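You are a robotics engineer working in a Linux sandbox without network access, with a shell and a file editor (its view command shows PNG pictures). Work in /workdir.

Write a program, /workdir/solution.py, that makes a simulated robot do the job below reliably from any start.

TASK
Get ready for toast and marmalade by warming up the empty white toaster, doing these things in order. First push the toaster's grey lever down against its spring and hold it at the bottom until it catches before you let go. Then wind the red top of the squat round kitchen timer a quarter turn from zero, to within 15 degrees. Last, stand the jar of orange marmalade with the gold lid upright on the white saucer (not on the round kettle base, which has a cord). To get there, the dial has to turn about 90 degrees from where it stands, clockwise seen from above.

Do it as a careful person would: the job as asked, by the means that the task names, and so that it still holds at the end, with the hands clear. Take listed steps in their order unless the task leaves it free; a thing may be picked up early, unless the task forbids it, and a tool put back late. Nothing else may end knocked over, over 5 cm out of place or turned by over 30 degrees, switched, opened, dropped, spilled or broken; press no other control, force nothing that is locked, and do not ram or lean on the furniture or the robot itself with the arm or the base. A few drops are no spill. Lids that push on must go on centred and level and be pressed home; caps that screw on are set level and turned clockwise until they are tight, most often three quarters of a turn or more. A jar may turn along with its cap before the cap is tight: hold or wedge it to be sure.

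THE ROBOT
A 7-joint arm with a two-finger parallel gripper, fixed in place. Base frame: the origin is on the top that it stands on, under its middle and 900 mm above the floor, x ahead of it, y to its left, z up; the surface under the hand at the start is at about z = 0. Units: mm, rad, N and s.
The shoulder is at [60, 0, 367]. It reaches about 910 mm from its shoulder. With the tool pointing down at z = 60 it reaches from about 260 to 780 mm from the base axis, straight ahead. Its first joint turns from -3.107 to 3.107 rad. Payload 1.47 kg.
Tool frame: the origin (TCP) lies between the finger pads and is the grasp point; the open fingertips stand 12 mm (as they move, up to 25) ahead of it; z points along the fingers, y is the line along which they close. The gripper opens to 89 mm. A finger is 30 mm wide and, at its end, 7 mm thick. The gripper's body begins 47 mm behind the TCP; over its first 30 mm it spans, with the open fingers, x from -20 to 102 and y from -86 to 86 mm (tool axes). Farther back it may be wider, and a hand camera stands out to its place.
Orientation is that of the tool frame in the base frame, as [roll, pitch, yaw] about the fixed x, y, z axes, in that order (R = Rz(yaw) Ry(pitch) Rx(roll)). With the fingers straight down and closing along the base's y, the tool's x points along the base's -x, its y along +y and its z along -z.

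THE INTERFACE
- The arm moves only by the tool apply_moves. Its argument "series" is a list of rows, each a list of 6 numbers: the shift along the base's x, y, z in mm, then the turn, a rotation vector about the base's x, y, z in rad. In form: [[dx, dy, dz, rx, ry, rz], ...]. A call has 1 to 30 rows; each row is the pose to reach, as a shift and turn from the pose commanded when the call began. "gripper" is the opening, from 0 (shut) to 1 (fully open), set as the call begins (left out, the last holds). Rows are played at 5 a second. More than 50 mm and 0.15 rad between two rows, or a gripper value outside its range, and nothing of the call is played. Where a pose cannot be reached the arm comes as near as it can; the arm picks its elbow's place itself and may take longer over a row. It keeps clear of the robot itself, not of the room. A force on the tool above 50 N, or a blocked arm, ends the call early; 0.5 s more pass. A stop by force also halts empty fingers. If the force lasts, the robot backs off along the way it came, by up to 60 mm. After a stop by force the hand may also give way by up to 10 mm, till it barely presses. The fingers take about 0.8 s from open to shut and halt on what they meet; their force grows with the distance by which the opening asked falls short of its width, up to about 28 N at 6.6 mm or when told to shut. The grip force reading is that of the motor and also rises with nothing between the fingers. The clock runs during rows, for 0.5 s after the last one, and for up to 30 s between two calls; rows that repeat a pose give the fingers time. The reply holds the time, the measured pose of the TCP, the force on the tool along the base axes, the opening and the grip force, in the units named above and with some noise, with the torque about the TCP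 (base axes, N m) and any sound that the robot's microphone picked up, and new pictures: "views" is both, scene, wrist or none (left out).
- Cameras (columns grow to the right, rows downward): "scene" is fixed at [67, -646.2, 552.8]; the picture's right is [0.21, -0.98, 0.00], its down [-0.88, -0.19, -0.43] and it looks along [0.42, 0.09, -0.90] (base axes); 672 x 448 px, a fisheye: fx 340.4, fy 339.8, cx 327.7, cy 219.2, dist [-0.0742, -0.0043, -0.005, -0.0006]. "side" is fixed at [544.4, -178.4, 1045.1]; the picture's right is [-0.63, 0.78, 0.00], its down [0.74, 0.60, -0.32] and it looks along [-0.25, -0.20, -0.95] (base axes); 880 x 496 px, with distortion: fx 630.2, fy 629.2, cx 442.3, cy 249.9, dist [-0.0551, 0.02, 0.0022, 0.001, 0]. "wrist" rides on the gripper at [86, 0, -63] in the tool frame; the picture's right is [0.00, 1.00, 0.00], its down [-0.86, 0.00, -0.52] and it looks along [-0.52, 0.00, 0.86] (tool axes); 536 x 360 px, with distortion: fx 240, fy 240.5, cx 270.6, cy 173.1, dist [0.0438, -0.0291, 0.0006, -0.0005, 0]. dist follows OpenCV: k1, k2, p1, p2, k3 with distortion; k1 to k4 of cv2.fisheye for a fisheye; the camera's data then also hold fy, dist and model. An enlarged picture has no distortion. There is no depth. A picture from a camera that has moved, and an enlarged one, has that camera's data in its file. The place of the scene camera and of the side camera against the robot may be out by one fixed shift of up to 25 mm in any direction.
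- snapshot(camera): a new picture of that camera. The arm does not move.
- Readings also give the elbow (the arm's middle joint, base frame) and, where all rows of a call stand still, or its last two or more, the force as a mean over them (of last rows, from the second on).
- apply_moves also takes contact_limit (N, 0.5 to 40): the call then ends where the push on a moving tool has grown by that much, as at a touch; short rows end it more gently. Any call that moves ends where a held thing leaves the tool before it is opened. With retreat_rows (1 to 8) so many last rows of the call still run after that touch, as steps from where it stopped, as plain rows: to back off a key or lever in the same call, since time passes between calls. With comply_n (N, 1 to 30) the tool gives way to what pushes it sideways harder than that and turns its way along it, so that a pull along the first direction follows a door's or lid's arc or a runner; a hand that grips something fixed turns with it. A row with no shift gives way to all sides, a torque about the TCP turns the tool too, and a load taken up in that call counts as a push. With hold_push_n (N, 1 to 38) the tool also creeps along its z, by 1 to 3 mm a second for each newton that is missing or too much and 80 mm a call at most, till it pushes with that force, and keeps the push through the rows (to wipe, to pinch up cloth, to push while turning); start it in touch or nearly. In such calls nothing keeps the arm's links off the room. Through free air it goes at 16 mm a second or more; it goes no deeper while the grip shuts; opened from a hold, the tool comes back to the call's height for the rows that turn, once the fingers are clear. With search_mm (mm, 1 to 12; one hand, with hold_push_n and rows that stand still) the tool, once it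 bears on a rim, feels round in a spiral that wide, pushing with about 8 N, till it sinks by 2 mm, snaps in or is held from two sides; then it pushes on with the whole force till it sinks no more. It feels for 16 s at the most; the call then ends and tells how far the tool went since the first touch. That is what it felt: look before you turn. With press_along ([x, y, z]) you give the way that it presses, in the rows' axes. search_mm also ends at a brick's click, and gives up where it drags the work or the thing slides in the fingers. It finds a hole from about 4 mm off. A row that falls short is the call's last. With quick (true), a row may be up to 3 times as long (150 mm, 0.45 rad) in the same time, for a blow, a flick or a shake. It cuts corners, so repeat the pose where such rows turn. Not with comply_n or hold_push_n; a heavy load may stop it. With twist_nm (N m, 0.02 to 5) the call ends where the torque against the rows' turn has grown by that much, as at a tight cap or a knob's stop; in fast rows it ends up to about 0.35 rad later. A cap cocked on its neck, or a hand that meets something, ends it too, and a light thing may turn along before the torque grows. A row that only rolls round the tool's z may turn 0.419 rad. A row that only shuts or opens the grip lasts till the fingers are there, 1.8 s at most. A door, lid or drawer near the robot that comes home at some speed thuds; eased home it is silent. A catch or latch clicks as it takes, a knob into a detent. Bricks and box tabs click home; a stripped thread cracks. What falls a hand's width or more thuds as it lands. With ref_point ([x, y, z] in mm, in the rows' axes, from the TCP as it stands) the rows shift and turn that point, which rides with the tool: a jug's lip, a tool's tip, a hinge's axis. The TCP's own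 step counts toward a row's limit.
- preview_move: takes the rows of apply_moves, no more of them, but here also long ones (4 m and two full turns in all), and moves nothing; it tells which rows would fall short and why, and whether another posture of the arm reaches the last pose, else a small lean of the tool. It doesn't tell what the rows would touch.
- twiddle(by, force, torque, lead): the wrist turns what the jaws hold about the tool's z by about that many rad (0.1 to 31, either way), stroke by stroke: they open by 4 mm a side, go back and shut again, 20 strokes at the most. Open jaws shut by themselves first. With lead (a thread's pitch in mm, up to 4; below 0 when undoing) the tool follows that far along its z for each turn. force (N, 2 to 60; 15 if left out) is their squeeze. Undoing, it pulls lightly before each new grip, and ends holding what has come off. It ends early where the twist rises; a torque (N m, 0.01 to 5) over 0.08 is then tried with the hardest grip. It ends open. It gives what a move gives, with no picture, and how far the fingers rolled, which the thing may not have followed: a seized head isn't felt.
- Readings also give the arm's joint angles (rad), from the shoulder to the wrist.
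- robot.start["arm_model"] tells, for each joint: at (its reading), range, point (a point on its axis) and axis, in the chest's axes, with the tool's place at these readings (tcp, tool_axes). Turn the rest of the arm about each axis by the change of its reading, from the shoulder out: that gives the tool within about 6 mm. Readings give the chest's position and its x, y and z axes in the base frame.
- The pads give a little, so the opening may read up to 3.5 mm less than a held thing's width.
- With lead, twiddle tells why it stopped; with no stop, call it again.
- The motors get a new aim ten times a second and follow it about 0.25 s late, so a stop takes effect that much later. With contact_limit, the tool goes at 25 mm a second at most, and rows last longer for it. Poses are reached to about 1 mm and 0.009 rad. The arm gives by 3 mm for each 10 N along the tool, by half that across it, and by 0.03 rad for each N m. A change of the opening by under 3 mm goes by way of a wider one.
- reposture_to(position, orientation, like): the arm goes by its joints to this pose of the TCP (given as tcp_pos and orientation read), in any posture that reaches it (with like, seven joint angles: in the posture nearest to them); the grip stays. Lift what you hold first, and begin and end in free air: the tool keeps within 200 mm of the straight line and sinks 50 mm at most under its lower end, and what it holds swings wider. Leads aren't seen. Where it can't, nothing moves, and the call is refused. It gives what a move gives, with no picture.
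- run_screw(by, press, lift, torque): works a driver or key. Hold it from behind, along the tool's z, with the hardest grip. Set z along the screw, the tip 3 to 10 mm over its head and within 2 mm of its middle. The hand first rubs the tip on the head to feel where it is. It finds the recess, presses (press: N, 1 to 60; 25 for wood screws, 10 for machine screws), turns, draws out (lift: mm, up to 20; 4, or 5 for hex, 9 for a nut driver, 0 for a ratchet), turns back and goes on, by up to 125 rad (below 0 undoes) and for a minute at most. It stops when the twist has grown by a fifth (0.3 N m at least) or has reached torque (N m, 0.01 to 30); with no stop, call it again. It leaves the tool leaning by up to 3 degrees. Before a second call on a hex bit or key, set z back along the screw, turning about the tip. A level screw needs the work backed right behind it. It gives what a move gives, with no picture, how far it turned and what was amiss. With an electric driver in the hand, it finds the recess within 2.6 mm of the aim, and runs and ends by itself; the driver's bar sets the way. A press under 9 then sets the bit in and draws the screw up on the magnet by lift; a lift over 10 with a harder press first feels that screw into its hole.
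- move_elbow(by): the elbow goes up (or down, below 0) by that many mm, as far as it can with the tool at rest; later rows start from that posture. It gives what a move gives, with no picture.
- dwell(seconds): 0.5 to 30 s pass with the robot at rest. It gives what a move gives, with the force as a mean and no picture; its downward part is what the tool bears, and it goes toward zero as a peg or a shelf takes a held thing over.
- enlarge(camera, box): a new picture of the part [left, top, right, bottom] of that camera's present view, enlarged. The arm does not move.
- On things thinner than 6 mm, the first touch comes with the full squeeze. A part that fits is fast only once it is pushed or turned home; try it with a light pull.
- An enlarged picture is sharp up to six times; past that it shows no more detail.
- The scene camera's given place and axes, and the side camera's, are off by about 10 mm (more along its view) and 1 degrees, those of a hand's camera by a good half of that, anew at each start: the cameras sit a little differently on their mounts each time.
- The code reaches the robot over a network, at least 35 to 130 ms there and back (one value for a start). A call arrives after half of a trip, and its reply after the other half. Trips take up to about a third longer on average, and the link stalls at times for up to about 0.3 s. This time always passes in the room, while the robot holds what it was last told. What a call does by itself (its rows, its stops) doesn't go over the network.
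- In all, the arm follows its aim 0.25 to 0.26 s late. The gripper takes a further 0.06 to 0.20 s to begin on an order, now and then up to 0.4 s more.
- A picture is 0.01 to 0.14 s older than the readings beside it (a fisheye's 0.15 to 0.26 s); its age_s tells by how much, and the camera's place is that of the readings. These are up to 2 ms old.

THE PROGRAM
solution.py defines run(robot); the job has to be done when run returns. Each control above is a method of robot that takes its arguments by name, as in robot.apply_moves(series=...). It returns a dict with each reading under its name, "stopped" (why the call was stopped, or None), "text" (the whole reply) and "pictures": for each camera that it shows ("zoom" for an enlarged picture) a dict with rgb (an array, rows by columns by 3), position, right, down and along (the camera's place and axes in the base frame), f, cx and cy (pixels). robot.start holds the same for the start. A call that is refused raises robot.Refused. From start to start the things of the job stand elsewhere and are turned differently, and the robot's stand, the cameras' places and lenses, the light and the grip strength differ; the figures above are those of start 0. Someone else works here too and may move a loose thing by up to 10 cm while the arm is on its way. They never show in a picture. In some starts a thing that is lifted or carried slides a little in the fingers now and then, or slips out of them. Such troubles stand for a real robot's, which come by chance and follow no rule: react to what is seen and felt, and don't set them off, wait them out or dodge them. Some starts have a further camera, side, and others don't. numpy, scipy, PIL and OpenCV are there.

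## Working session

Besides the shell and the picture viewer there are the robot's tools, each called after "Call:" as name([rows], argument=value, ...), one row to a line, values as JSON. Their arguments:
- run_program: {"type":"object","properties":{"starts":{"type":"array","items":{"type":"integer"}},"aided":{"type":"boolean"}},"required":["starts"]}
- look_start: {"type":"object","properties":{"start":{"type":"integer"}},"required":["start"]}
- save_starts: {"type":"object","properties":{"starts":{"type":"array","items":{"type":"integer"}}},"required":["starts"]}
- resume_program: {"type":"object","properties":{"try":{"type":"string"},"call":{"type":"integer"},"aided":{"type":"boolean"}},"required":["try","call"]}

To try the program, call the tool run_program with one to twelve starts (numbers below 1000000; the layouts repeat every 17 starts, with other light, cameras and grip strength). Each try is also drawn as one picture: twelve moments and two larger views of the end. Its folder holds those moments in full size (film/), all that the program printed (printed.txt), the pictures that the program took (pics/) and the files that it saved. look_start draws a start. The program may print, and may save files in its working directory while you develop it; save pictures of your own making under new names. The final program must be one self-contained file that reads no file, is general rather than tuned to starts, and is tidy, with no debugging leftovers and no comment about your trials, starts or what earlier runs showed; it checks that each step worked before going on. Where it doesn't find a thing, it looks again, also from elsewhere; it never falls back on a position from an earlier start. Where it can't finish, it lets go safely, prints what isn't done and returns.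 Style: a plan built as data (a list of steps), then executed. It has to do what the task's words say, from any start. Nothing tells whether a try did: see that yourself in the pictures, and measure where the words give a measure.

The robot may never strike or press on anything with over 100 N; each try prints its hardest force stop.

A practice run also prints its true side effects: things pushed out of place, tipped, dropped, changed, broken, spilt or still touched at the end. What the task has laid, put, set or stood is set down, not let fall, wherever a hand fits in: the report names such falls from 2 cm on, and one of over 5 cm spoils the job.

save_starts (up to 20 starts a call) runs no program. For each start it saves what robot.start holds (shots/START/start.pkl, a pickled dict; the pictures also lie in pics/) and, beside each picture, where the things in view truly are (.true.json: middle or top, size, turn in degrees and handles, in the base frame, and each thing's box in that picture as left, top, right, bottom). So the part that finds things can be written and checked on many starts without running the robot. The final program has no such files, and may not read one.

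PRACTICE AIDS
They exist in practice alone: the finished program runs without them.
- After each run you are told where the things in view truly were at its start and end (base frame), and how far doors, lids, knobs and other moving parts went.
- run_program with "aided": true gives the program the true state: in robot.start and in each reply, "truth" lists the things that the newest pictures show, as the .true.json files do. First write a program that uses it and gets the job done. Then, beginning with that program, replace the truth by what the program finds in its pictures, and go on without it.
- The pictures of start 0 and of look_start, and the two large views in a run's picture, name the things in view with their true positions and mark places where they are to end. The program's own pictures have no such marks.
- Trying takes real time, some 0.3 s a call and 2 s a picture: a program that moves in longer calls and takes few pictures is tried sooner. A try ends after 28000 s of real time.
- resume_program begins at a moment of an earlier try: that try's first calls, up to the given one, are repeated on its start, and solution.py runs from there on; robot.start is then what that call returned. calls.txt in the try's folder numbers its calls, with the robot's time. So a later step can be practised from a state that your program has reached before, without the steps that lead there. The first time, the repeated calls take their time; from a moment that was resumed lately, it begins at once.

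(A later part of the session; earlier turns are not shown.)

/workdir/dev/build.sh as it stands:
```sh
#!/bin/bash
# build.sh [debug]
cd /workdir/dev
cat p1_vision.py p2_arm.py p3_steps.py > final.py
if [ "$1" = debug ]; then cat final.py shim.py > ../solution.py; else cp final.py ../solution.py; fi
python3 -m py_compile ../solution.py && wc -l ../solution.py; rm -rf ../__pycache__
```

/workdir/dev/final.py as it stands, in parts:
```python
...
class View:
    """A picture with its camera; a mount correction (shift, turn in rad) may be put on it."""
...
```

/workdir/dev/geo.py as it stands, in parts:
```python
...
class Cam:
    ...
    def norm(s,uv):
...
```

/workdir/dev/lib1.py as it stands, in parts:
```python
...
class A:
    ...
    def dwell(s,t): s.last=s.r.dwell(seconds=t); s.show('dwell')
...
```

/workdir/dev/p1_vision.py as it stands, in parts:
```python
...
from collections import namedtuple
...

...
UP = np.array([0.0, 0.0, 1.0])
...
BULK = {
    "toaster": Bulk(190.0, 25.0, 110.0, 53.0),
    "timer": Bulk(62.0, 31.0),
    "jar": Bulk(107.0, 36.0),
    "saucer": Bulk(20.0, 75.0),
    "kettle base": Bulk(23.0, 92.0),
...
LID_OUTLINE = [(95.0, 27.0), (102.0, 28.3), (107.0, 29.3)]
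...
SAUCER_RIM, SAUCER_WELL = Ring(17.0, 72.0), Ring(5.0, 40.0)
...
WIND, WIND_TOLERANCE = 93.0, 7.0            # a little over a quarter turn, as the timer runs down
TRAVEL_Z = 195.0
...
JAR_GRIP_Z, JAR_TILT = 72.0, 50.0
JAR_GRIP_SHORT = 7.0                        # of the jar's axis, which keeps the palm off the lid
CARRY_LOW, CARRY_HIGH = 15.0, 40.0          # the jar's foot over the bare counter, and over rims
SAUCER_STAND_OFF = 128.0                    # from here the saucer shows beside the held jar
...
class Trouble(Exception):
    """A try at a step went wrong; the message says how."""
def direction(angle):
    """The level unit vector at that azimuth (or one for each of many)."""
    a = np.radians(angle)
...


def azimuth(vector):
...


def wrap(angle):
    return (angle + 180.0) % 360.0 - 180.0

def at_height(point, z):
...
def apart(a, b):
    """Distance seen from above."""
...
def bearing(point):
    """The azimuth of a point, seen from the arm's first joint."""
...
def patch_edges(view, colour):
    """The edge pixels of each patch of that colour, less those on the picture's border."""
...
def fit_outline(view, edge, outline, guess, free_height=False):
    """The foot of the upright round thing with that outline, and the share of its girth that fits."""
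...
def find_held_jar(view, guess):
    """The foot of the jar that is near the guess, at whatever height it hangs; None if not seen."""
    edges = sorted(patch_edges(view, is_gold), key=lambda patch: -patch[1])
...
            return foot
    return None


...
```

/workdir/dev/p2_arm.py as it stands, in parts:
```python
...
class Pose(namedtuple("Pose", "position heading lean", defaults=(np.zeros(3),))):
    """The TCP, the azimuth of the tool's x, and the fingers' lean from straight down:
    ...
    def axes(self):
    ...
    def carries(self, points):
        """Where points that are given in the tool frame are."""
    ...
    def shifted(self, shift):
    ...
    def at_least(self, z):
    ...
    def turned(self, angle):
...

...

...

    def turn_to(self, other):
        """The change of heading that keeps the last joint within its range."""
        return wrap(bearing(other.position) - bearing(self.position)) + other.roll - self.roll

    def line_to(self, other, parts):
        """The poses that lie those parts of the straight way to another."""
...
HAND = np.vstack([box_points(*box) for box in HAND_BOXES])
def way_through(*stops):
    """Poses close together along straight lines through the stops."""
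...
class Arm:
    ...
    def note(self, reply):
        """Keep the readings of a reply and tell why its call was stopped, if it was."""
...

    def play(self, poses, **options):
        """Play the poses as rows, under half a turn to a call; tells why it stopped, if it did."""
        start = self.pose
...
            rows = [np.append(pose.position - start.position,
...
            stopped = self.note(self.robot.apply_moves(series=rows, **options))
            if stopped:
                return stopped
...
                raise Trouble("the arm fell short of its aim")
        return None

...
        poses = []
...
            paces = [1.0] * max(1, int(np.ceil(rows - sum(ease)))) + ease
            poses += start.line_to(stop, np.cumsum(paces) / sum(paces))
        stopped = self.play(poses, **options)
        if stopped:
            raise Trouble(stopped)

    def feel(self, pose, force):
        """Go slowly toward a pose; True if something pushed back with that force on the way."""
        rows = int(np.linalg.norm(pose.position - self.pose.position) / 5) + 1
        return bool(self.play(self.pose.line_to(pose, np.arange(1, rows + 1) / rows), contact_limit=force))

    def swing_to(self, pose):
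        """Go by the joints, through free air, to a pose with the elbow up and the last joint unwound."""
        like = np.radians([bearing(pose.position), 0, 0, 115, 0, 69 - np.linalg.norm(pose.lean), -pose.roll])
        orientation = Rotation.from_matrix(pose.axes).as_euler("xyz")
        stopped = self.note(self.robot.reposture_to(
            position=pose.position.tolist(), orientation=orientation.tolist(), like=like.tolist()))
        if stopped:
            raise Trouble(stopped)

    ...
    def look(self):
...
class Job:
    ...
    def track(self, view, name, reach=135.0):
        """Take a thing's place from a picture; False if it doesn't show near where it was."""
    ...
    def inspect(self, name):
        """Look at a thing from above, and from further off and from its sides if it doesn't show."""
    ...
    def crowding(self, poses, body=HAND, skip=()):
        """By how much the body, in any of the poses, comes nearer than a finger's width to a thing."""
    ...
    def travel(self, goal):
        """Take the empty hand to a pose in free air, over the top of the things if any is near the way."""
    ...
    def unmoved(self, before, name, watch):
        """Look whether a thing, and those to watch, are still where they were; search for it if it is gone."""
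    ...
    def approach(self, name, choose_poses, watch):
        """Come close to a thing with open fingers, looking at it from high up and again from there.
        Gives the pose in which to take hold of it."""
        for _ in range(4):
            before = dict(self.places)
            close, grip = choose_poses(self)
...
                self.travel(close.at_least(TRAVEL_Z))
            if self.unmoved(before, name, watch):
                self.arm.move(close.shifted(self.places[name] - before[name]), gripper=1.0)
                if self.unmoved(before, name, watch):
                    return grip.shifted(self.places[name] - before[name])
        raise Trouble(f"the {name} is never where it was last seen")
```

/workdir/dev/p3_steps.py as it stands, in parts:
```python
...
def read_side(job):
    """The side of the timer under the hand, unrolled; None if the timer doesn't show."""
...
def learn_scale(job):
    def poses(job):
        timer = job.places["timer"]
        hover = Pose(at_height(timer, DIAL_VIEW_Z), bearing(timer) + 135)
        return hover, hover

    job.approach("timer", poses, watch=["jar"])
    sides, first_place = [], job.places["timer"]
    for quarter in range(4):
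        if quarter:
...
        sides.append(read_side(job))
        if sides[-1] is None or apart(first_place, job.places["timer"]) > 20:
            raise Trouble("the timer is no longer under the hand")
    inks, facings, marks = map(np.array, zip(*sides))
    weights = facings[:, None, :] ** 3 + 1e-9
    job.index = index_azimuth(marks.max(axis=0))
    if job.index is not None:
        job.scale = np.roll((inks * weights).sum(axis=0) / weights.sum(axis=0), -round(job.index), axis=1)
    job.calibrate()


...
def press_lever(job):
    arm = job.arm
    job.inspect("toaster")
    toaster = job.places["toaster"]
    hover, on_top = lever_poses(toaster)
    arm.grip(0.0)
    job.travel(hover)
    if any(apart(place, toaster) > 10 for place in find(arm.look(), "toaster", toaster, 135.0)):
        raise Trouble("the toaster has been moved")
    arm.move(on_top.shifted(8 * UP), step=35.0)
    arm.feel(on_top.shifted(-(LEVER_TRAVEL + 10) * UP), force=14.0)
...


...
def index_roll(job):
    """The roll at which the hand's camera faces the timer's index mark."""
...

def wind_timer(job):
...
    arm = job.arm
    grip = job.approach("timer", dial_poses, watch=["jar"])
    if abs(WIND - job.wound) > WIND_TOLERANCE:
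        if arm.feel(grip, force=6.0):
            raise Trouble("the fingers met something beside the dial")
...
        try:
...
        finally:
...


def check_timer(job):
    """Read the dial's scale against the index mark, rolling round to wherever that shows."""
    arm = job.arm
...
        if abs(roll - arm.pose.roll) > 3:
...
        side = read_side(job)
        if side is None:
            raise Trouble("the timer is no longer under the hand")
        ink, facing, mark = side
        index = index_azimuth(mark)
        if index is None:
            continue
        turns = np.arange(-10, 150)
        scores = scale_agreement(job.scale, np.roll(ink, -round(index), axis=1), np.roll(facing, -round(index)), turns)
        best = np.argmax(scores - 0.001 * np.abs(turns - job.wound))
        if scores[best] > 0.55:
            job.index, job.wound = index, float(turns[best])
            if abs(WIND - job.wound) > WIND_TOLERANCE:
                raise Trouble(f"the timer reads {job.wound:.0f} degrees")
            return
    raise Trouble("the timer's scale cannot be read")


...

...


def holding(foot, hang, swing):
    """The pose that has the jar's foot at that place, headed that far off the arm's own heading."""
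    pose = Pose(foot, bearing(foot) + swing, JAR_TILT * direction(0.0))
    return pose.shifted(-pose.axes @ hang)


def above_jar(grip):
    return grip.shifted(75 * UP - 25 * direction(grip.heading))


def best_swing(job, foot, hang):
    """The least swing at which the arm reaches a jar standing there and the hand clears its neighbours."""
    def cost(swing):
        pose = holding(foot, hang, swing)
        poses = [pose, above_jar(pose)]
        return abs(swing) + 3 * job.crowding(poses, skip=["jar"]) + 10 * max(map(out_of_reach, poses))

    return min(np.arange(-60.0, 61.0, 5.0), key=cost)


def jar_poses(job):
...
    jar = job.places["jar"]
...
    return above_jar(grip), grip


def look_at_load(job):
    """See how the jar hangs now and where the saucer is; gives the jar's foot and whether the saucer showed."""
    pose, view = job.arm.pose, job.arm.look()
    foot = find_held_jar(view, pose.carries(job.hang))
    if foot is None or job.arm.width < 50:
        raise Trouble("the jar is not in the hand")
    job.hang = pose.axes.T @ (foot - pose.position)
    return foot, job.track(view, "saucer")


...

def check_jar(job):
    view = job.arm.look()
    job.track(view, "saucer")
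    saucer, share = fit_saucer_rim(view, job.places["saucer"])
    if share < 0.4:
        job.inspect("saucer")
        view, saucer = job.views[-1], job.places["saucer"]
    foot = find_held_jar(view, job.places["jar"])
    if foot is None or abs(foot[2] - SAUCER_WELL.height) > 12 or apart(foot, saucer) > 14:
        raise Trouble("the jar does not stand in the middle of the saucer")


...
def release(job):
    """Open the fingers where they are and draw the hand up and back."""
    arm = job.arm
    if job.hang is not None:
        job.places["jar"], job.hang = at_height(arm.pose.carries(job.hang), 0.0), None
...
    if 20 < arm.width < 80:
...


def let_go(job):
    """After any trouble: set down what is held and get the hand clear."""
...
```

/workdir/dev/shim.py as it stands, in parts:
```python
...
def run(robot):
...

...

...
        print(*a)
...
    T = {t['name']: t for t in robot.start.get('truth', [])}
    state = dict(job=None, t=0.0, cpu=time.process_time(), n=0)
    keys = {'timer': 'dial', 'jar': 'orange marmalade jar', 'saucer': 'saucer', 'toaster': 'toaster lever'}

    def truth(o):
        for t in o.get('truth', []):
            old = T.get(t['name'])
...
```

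```bash
cd /workdir/dev && cp p1_vision.py p1_v1.bak && cp p2_arm.py p2_v1.bak && cp p3_steps.py p3_v1.bak && python3 - <<'E'
import re
def sub(path, old, new):
    s = open(path).read()
    assert s.count(old) == 1, (path, old[:60], s.count(old))
    open(path, 'w').write(s.replace(old, new))

# ---- vision
sub('p1_vision.py', 'from itertools import combinations, product', 'from itertools import combinations, product, takewhile')
sub('p1_vision.py', '''    edges = sorted(patch_edges(view, is_gold), key=lambda patch: -patch[1])
    for edge, _ in edges[:2]:
        foot, share = fit_outline(view, edge, LID_OUTLINE, guess, free_height=True)
        if share >= 0.4 and np.linalg.norm(foot - guess) < 45:
            return foot
    return None
''', '''    edges = sorted(patch_edges(view, is_gold), key=lambda patch: -patch[1])
    for (edge, _), drop in product(edges[:2], (0.0, 20.0, 40.0)):
        foot, share = fit_outline(view, edge, LID_OUTLINE, guess - drop * UP, free_height=True)
        if share >= 0.4 and apart(foot, guess) < 35 and abs(foot[2] - guess[2]) < 55:
            return foot
    return None
''')
sub('p1_vision.py', 'DIAL_GRIP_Z, DIAL_CLOSE_Z, DIAL_VIEW_Z = 60.0, 94.0, 175.0', 'DIAL_GRIP_Z, DIAL_CLOSE_Z, DIAL_VIEW_Z = 60.0, 88.0, 175.0')

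# ---- arm
s = open('p2_arm.py').read()
a, b = s.index('    def play(self'), s.index('    def swing_to(self')
s = s[:a] + '''    def play(self, poses, **options):
        """Play the poses as rows, under half a turn to a call; tells why it stopped, if it did."""
        start = self.pose
        while poses:
            part = list(takewhile(lambda pose: abs(start.turn_to(pose)) < 165, poses[:30]))
            rows = [np.append(pose.position - start.position,
                              Rotation.from_matrix(pose.axes @ start.axes.T).as_rotvec()).tolist() for pose in part]
            stopped = self.note(self.robot.apply_moves(series=rows, **options))
            if stopped:
                return stopped
            start, poses = part[-1], poses[len(part):]
            if not self.pose.is_near(start, 10.0, 6.0):
                raise Trouble("the arm fell short of its aim")
        return None

    def move(self, *stops, step=45.0, roll_step=21.0, **options):
        """Go through the stops in straight lines, easing in at the last. A stop where the hand
        already is gives a still row, which waits for the fingers if these were told to move."""
        poses = []
        for number, (start, stop) in enumerate(zip((self.pose, *stops), stops), 1):
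            way, tip = np.linalg.norm(stop.position - start.position), np.linalg.norm(stop.lean - start.lean)
            only_rolls = way + tip < 1e-6 and np.linalg.norm(start.lean) < 2
            rows = max(way / step, np.hypot(start.turn_to(stop), tip) / (roll_step if only_rolls else 7.5))
            ease = [0.4] if number == len(stops) else []
            paces = [1.0] * max(1, int(np.ceil(rows - sum(ease)))) + ease
            poses += start.line_to(stop, np.cumsum(paces) / sum(paces))
        stopped = self.play(poses, **options)
        if stopped:
            raise Trouble(stopped)

    def feel(self, pose, force):
        """Go slowly toward a pose; True if something pushed back with that force on the way."""
        rows = int(np.linalg.norm(pose.position - self.pose.position) / 5) + 1
        return bool(self.play(self.pose.line_to(pose, np.arange(1, rows + 1) / rows), contact_limit=force))

''' + s[b:]
open('p2_arm.py', 'w').write(s)
sub('p2_arm.py', '''    def hold_still(self, seconds):
        self.note(self.robot.dwell(seconds=seconds))

''', '')
sub('p2_arm.py', '''    def turn_to(self, other):''', '''    def rolled_to(self, roll):
        return self.turned(roll - self.roll)

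    def is_near(self, other, distance, angle):
        return (np.linalg.norm(other.position - self.position) < distance
                and np.hypot(self.turn_to(other), np.linalg.norm(other.lean - self.lean)) < angle)

    def turn_to(self, other):''')
sub('p2_arm.py', '''            self.travel(close.at_least(TRAVEL_Z))
            if self.unmoved(before, name, watch):
                self.arm.move(close.shifted(self.places[name] - before[name]), gripper=1.0)
''', '''            if not self.arm.pose.is_near(close.at_least(TRAVEL_Z), 45.0, 15.0):
                self.travel(close.at_least(TRAVEL_Z))
            if self.unmoved(before, name, watch):
                self.arm.move(close.shifted(self.places[name] - before[name]), gripper=1.0)
''')

# ---- steps
sub('p3_steps.py', '''            job.arm.roll(-90.0)
''', '''            job.arm.move(job.arm.pose.turned(-90.0))
''')
sub('p3_steps.py', '''    arm.hold_still(1.0)
    arm.move(arm.pose.shifted(25 * UP - 6 * direction(toaster[2])), hover)
''', '''    bottom = arm.pose
    arm.move(*[bottom] * LEVER_HOLD_ROWS, bottom.shifted(25 * UP - 6 * direction(toaster[2])), hover)
''')
sub('p1_vision.py', 'TRAVEL_Z = 195.0\n', 'TRAVEL_Z = 195.0\nLEVER_HOLD_ROWS = 3\n')
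s = open('p3_steps.py').read()
a, b = s.index('def wind_timer(job)'), s.index('        side = read_side(job)\n        if side is None')
s = s[:a] + '''def wind_timer(job):
    """Turn the dial by what is still missing, pressing down so that the timer's body stays put,
    then rise to where the index mark shows."""
    arm = job.arm
    grip = job.approach("timer", dial_poses, watch=["jar"])
    if abs(WIND - job.wound) > WIND_TOLERANCE:
        if arm.feel(grip, force=6.0):
            raise Trouble("the fingers met something beside the dial")
        around, pressing = arm.pose, arm.pose.shifted(-DIAL_PRESS * UP)
        try:
            arm.move(around, pressing, pressing, pressing.turned(job.wound - WIND), roll_step=13.0, gripper=0.0)
        finally:
            if abs(arm.width - 2 * BULK["timer"].radius) < 4:
                job.wound -= around.turn_to(arm.pose)
    above, facing = arm.pose.at_least(DIAL_VIEW_Z), index_roll(job)
    reading = above.rolled_to(np.clip(above.roll, facing - 30, facing + 30))
    arm.move(arm.pose, above.turned(np.clip(above.turn_to(reading), -22, 22)), gripper=1.0) if abs(above.turn_to(reading)) < 22 else arm.move(arm.pose, above, reading, gripper=1.0)


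def check_timer(job):
    """Read the dial's scale against the index mark, rolling round to wherever that shows."""
    arm = job.arm
    for roll in (arm.pose.roll, index_roll(job), 135.0, 45.0, -45.0, -135.0):
        if abs(roll - arm.pose.roll) > 3:
            arm.move(arm.pose.rolled_to(roll))
''' + s[b:]
s = s.replace('''    arm.move(arm.pose, above.turned(np.clip(above.turn_to(reading), -22, 22)), gripper=1.0) if abs(above.turn_to(reading)) < 22 else arm.move(arm.pose, above, reading, gripper=1.0)
''', '''    arm.move(arm.pose, above, reading, gripper=1.0)
''')

a, b = s.index('def holding(foot'), s.index('def check_jar(job)')
s = s[:a] + '''JAR_HANG = Pose(np.zeros(3), 0.0, JAR_TILT * direction(0.0)).axes.T @ [JAR_GRIP_SHORT, 0.0, -JAR_GRIP_Z]


def holding(foot, hang, swing):
    """The pose that has the jar's foot at that place, headed that far off the arm's own heading."""
    pose = Pose(foot, bearing(foot) + swing, JAR_TILT * direction(0.0))
    return pose.shifted(-pose.axes @ hang)


def above_jar(grip):
    return grip.shifted(75 * UP - 25 * direction(grip.heading))


def best_swing(job, foot, hang):
    """The least swing at which the arm reaches a jar standing there and the hand clears its neighbours."""
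    def cost(swing):
        pose = holding(foot, hang, swing)
        poses = [pose, above_jar(pose)]
        return abs(swing) + 3 * job.crowding(poses, skip=["jar"]) + 10 * max(map(out_of_reach, poses))

    return min(np.arange(-60.0, 61.0, 5.0), key=cost)


def jar_poses(job):
    """Over the jar and round its body."""
    jar = job.places["jar"]
    grip = holding(jar, JAR_HANG, best_swing(job, jar, JAR_HANG))
    return above_jar(grip), grip


def look_at_load(job):
    """See how the jar hangs now and where the saucer is; gives the jar's foot and whether the saucer showed."""
    pose, view = job.arm.pose, job.arm.look()
    foot = find_held_jar(view, pose.carries(job.hang))
    if foot is None or job.arm.width < 50:
        raise Trouble("the jar is not in the hand")
    job.hang = pose.axes.T @ (foot - pose.position)
    return foot, job.track(view, "saucer")


def grip_jar(job):
    """Close the fingers that are round the jar; gives its foot."""
    job.arm.grip(0.0)
    if abs(job.arm.width - 2 * BULK["jar"].radius) > 6:
        raise Trouble("the fingers did not close on the jar")
    job.hang = JAR_HANG
    return look_at_load(job)[0]


def lower_jar(job):
    """Lower the jar until it bears on something; gives its foot."""
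    arm = job.arm
    arm.feel(arm.pose.shifted(-max(arm.pose.carries(job.hang)[2] + 6, 3.0) * UP), force=3.0)
    return look_at_load(job)[0]


def renew_grip(job):
    """Stand the jar, which has slid, on what is under it and take it by its body again; gives its foot."""
    arm = job.arm
    foot = lower_jar(job)
    if foot[2] > SAUCER_WELL.height + 4:
        return foot
    job.places["jar"], job.hang = at_height(foot, 0.0), None
    grip = holding(job.places["jar"], JAR_HANG, wrap(arm.pose.heading - bearing(foot)))
    arm.move(arm.pose, grip, step=20.0, gripper=1.0)
    return grip_jar(job)


def way_to_saucer(job, foot):
    """Stops that carry the jar round what is in its way, low where the counter is bare, to just short of the saucer.
    Detours go to the toaster's side rather than toward the counter's edge."""
    start, saucer = job.arm.pose, job.places["saucer"]
    swings = wrap(start.heading - bearing(foot)), best_swing(job, saucer + SAUCER_WELL.height * UP, job.hang)
    along = direction(azimuth(saucer - foot))
    inward = np.cross(UP, along)
    inward *= np.sign(inward @ (job.places["toaster"] - foot))
    girth = BULK["jar"].radius * direction(np.arange(0.0, 360.0, 30.0))
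    body = np.vstack([HAND, job.hang + girth @ start.axes])
    abreast = foot + along * np.clip(along @ (job.places["timer"] - foot), 0, apart(foot, saucer))

    def stops(height, detour):
        corners = [foot, abreast + detour * inward] if detour else [foot]
        left = apart(corners[-1], saucer) - SAUCER_STAND_OFF
        if left > 45:
            corners += [corners[-1] + length * direction(azimuth(saucer - corners[-1])) for length in (left - 30, left)]
        heights = [height] * (len(corners) - 1) + [CARRY_HIGH]
        return [holding(at_height(corner, z), job.hang,
                        np.interp(apart(corner, saucer), [0, apart(foot, saucer) + 1], swings[::-1]))
                for corner, z in zip(corners, heights)]

    def cost(choice):
        height, detour = choice
        way = way_through(*stops(*choice), holding(at_height(saucer, CARRY_HIGH), job.hang, swings[1]))
        return 20 * job.crowding(way, body, skip=["jar", "saucer"]) + max(detour, -5 * detour) + 2 * height

    choices = product((CARRY_LOW, CARRY_HIGH), (0, -20, 20, 40, 60, 80, 110, 140, 180))
    return stops(*min(choices, key=cost)), swings[1]


def move_jar(job):
    arm = job.arm
    arm.move(job.approach("jar", jar_poses, watch=["timer", "saucer"]), step=28.0)
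    foot = grip_jar(job)
    for _ in range(6):
        aim = job.places["saucer"]
        stops, swing = way_to_saucer(job, foot)
        arm.move(*stops, step=35.0)
        foot, saucer_shows = look_at_load(job)
        if np.linalg.norm(job.hang - JAR_HANG) > 15:
            print("The jar has slid in the fingers; taking a new grip.")
            foot = renew_grip(job)
            continue
        if not saucer_shows and apart(foot, aim) > SAUCER_STAND_OFF - 10:
            let_go(job)
            job.inspect("saucer")
            raise Trouble("the saucer is not where it was")
        if apart(aim, job.places["saucer"]) > 25:
            continue
        short = arm.pose.shifted((CARRY_HIGH - foot[2]) * UP)
        over = holding(at_height(job.places["saucer"], CARRY_HIGH), job.hang, swing)
        arm.move(*([short] if foot[2] < CARRY_HIGH - 5 else []), over, step=35.0)
        if lower_jar(job)[2] < SAUCER_WELL.height + 6:
            release(job)
            return
        arm.move(over, short, step=35.0)
        foot, _ = look_at_load(job)
    raise Trouble("the jar does not come down in the saucer's well")


''' + s[b:]
open('p3_steps.py', 'w').write(s)
sub('p3_steps.py', '''    if 20 < arm.width < 80:
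        arm.grip(1.0)
    rise = 200 - arm.pose.position[2]
    if rise > 10:
        back = at_height(arm.pose.axes[:, 2], 0.0)
        arm.move(arm.pose.shifted(rise * (UP - 0.45 * back)))
''', '''    rise, ahead = max(0.0, TRAVEL_Z - arm.pose.position[2]), at_height(arm.pose.axes[:, 2], 0.0)
    clear = arm.pose.shifted(rise * (UP - 0.35 * ahead))
    if 20 < arm.width < 80:
        arm.move(arm.pose, clear, gripper=1.0)
    elif rise > 10:
        arm.move(clear)
''')
sub('p1_vision.py', 'JAR_GRIP_Z, JAR_TILT = 72.0, 50.0\n', 'DIAL_PRESS = 5.0                            # how much deeper the hand aims while it turns the dial\nJAR_GRIP_Z, JAR_TILT = 72.0, 50.0\nJAR_GRIP_SHORT = 7.0                        # of the jar\'s axis, which keeps the palm off the lid\n')

# ---- shim: trace to a file
s = open('shim.py').read()
s = s.replace("    import time, pickle\n", "    import time, builtins\n    trace = open('trace.txt', 'w')\n\n    def print(*a):\n        builtins.print(*a, file=trace, flush=True)\n\n    def both(*a):\n        builtins.print(*a) if not str(a[0]).startswith('Done') else None\n        print(*a)\n    globals()['print'] = both\n")
open('shim.py', 'w').write(s)
E
sed -n 1,16p shim.py; ./build.sh debug; grep -n "roll(" p2_arm.py p3_steps.py
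```

```text
# ---- development shim (not in the final program)
_run = run


def run(robot):
    import time, builtins
    trace = open('trace.txt', 'w')

    def print(*a):
        builtins.print(*a, file=trace, flush=True)

    def both(*a):
        builtins.print(*a) if not str(a[0]).startswith('Done') else None
        print(*a)
1142 ../solution.py
p2_arm.py:16:    def roll(self):
p3_steps.py:83:        job.scale = np.roll((inks * weights).sum(axis=0) / weights.sum(axis=0), -round(job.index), axis=1)
p3_steps.py:124:def index_roll(job):
p3_steps.py:138:        rolling = abs(roll - job.arm.pose.roll) + 0.5 * abs(roll - turn - index_roll(job))
p3_steps.py:160:    above, facing = arm.pose.at_least(DIAL_VIEW_Z), index_roll(job)
p3_steps.py:168:    for roll in (arm.pose.roll, index_roll(job), 135.0, 45.0, -45.0, -135.0):
p3_steps.py:179:        scores = scale_agreement(job.scale, np.roll(ink, -round(index), axis=1), np.roll(facing, -round(index)), turns)
```

```bash
cd /workdir/dev && cat > t14.py <<'E'
import sys, json, cv2, numpy as np, importlib.util
spec = importlib.util.spec_from_file_location('f', 'final.py'); f = importlib.util.module_from_spec(spec); spec.loader.exec_module(f)
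def load(p):
    d = json.load(open(p + '.json')); d['rgb'] = cv2.imread(p + '.png')[..., ::-1]; return d
import re
txt = open('../runs/008_start12/printed.txt').read()
m = re.findall(r'mount \[([^\]]*)\] \[([^\]]*)\]', txt)[-1]
mount = np.array([*map(float, m[0].split()), *np.radians(list(map(float, m[1].split())))])
for p, guess in (('073', (456, -613, 40)), ('075', (456, -613, 37)), ('088', (442, -599, 40))):
    v = f.View(load(f'../runs/008_start12/pics/{p}_wrist'), mount)
    g = np.array(guess, float)
    for edge, area in sorted(f.patch_edges(v, f.is_gold), key=lambda p: -p[1])[:2]:
        for drop in (0, 20, 40):
            foot, share = f.fit_outline(v, edge, f.LID_OUTLINE, g - drop * f.UP, free_height=True)
            print(p, area, drop, np.round(foot, 1), round(share, 2))
    print(f.find_held_jar(v, g))
E
python3 t14.py
```

```text
073 15972.5 0 [ 446.4 -598.3   -5.5] 0.71
073 15972.5 20 [ 446.4 -598.3   -5.5] 0.71
073 15972.5 40 [ 446.4 -598.3   -5.5] 0.71
[ 446.4025628  -598.25016327   -5.47616752]
075 15975.0 0 [ 446.8 -598.8   -8.9] 0.75
075 15975.0 20 [ 446.8 -598.8   -8.9] 0.75
075 15975.0 40 [ 446.8 -598.8   -8.9] 0.75
[ 446.78912278 -598.79400953   -8.90661195]
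088 36302.0 0 [ 442.3 -598.9   40.2] 0.92
088 36302.0 20 [ 442.3 -598.9   40.2] 0.92
088 36302.0 40 [ 442.3 -598.9   40.2] 0.92
[ 442.33831528 -598.91621722   40.19630118]
```

```bash
cd /workdir/dev && cat > sub.py <<'E'
def sub(path, old, new):
    s = open(path).read()
    assert s.count(old) == 1, (path, old[:60], s.count(old))
    open(path, 'w').write(s.replace(old, new))
E
python3 - <<'E'
from sub import sub
sub('p1_vision.py', '''    for (edge, _), drop in product(edges[:2], (0.0, 20.0, 40.0)):
        foot, share = fit_outline(view, edge, LID_OUTLINE, guess - drop * UP, free_height=True)
        if share >= 0.4 and apart(foot, guess) < 35 and abs(foot[2] - guess[2]) < 55:
''', '''    for edge, _ in edges[:2]:
        foot, share = fit_outline(view, edge, LID_OUTLINE, guess, free_height=True)
        if share >= 0.4 and apart(foot, guess) < 35 and abs(foot[2] - guess[2]) < 60:
''')
sub('p3_steps.py', 'arm.feel(arm.pose.shifted(-max(arm.pose.carries(job.hang)[2] + 6, 3.0) * UP), force=3.0)', 'arm.feel(arm.pose.shifted(-(max(arm.pose.carries(job.hang)[2], 0.0) + 12) * UP), force=3.0)')
sub('p3_steps.py', '''    foot = grip_jar(job)
    for _ in range(6):''', '''    foot = grip_jar(job)
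    settled = job.hang
    for _ in range(6):''')
sub('p3_steps.py', '''        if np.linalg.norm(job.hang - JAR_HANG) > 15:
            print("The jar has slid in the fingers; taking a new grip.")
            foot = renew_grip(job)
''', '''        if np.linalg.norm(job.hang - settled) > 15:
            print("The jar has slid in the fingers; taking a new grip.")
            foot = renew_grip(job)
            settled = job.hang
''')
E
./build.sh debug
cat > tl.py <<'E'
import sys, glob, re
for d in sorted(glob.glob(f'/workdir/runs/{sys.argv[1]}_start*'), key=lambda s: int(s.split('start')[-1])):
    try: L = open(d + '/trace.txt').read().splitlines()
    except OSError: print(d, 'no trace'); continue
    calls = [l for l in L if re.match(r'\s*\d+\s+\d+\.\d cpu', l)]
    lever = [float(l.split()[1]) for l in calls if 'contact=14' in l]
    end = float(calls[-1].split()[1])
    ev = [l.strip()[:90] for l in L if not re.match(r'\s*\d+\s+\d+\.\d cpu|\s{6}|Done', l)]
    moved = [l.strip()[:100] for l in L if re.search(r'true: (kitchen timer|saucer|toaster \[|drink|kettle)', l)]
    sc = [l.split('agreement')[1] for l in L if 'scale_agr' in l]
    print(d.split('start')[-1], 'after latch %.1f' % (end - lever[-1]) if lever else '', 'pop' if any(l.rstrip().endswith('pop') for l in calls) else '', sc, ev, moved)
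E
```

```text
1144 ../solution.py
```

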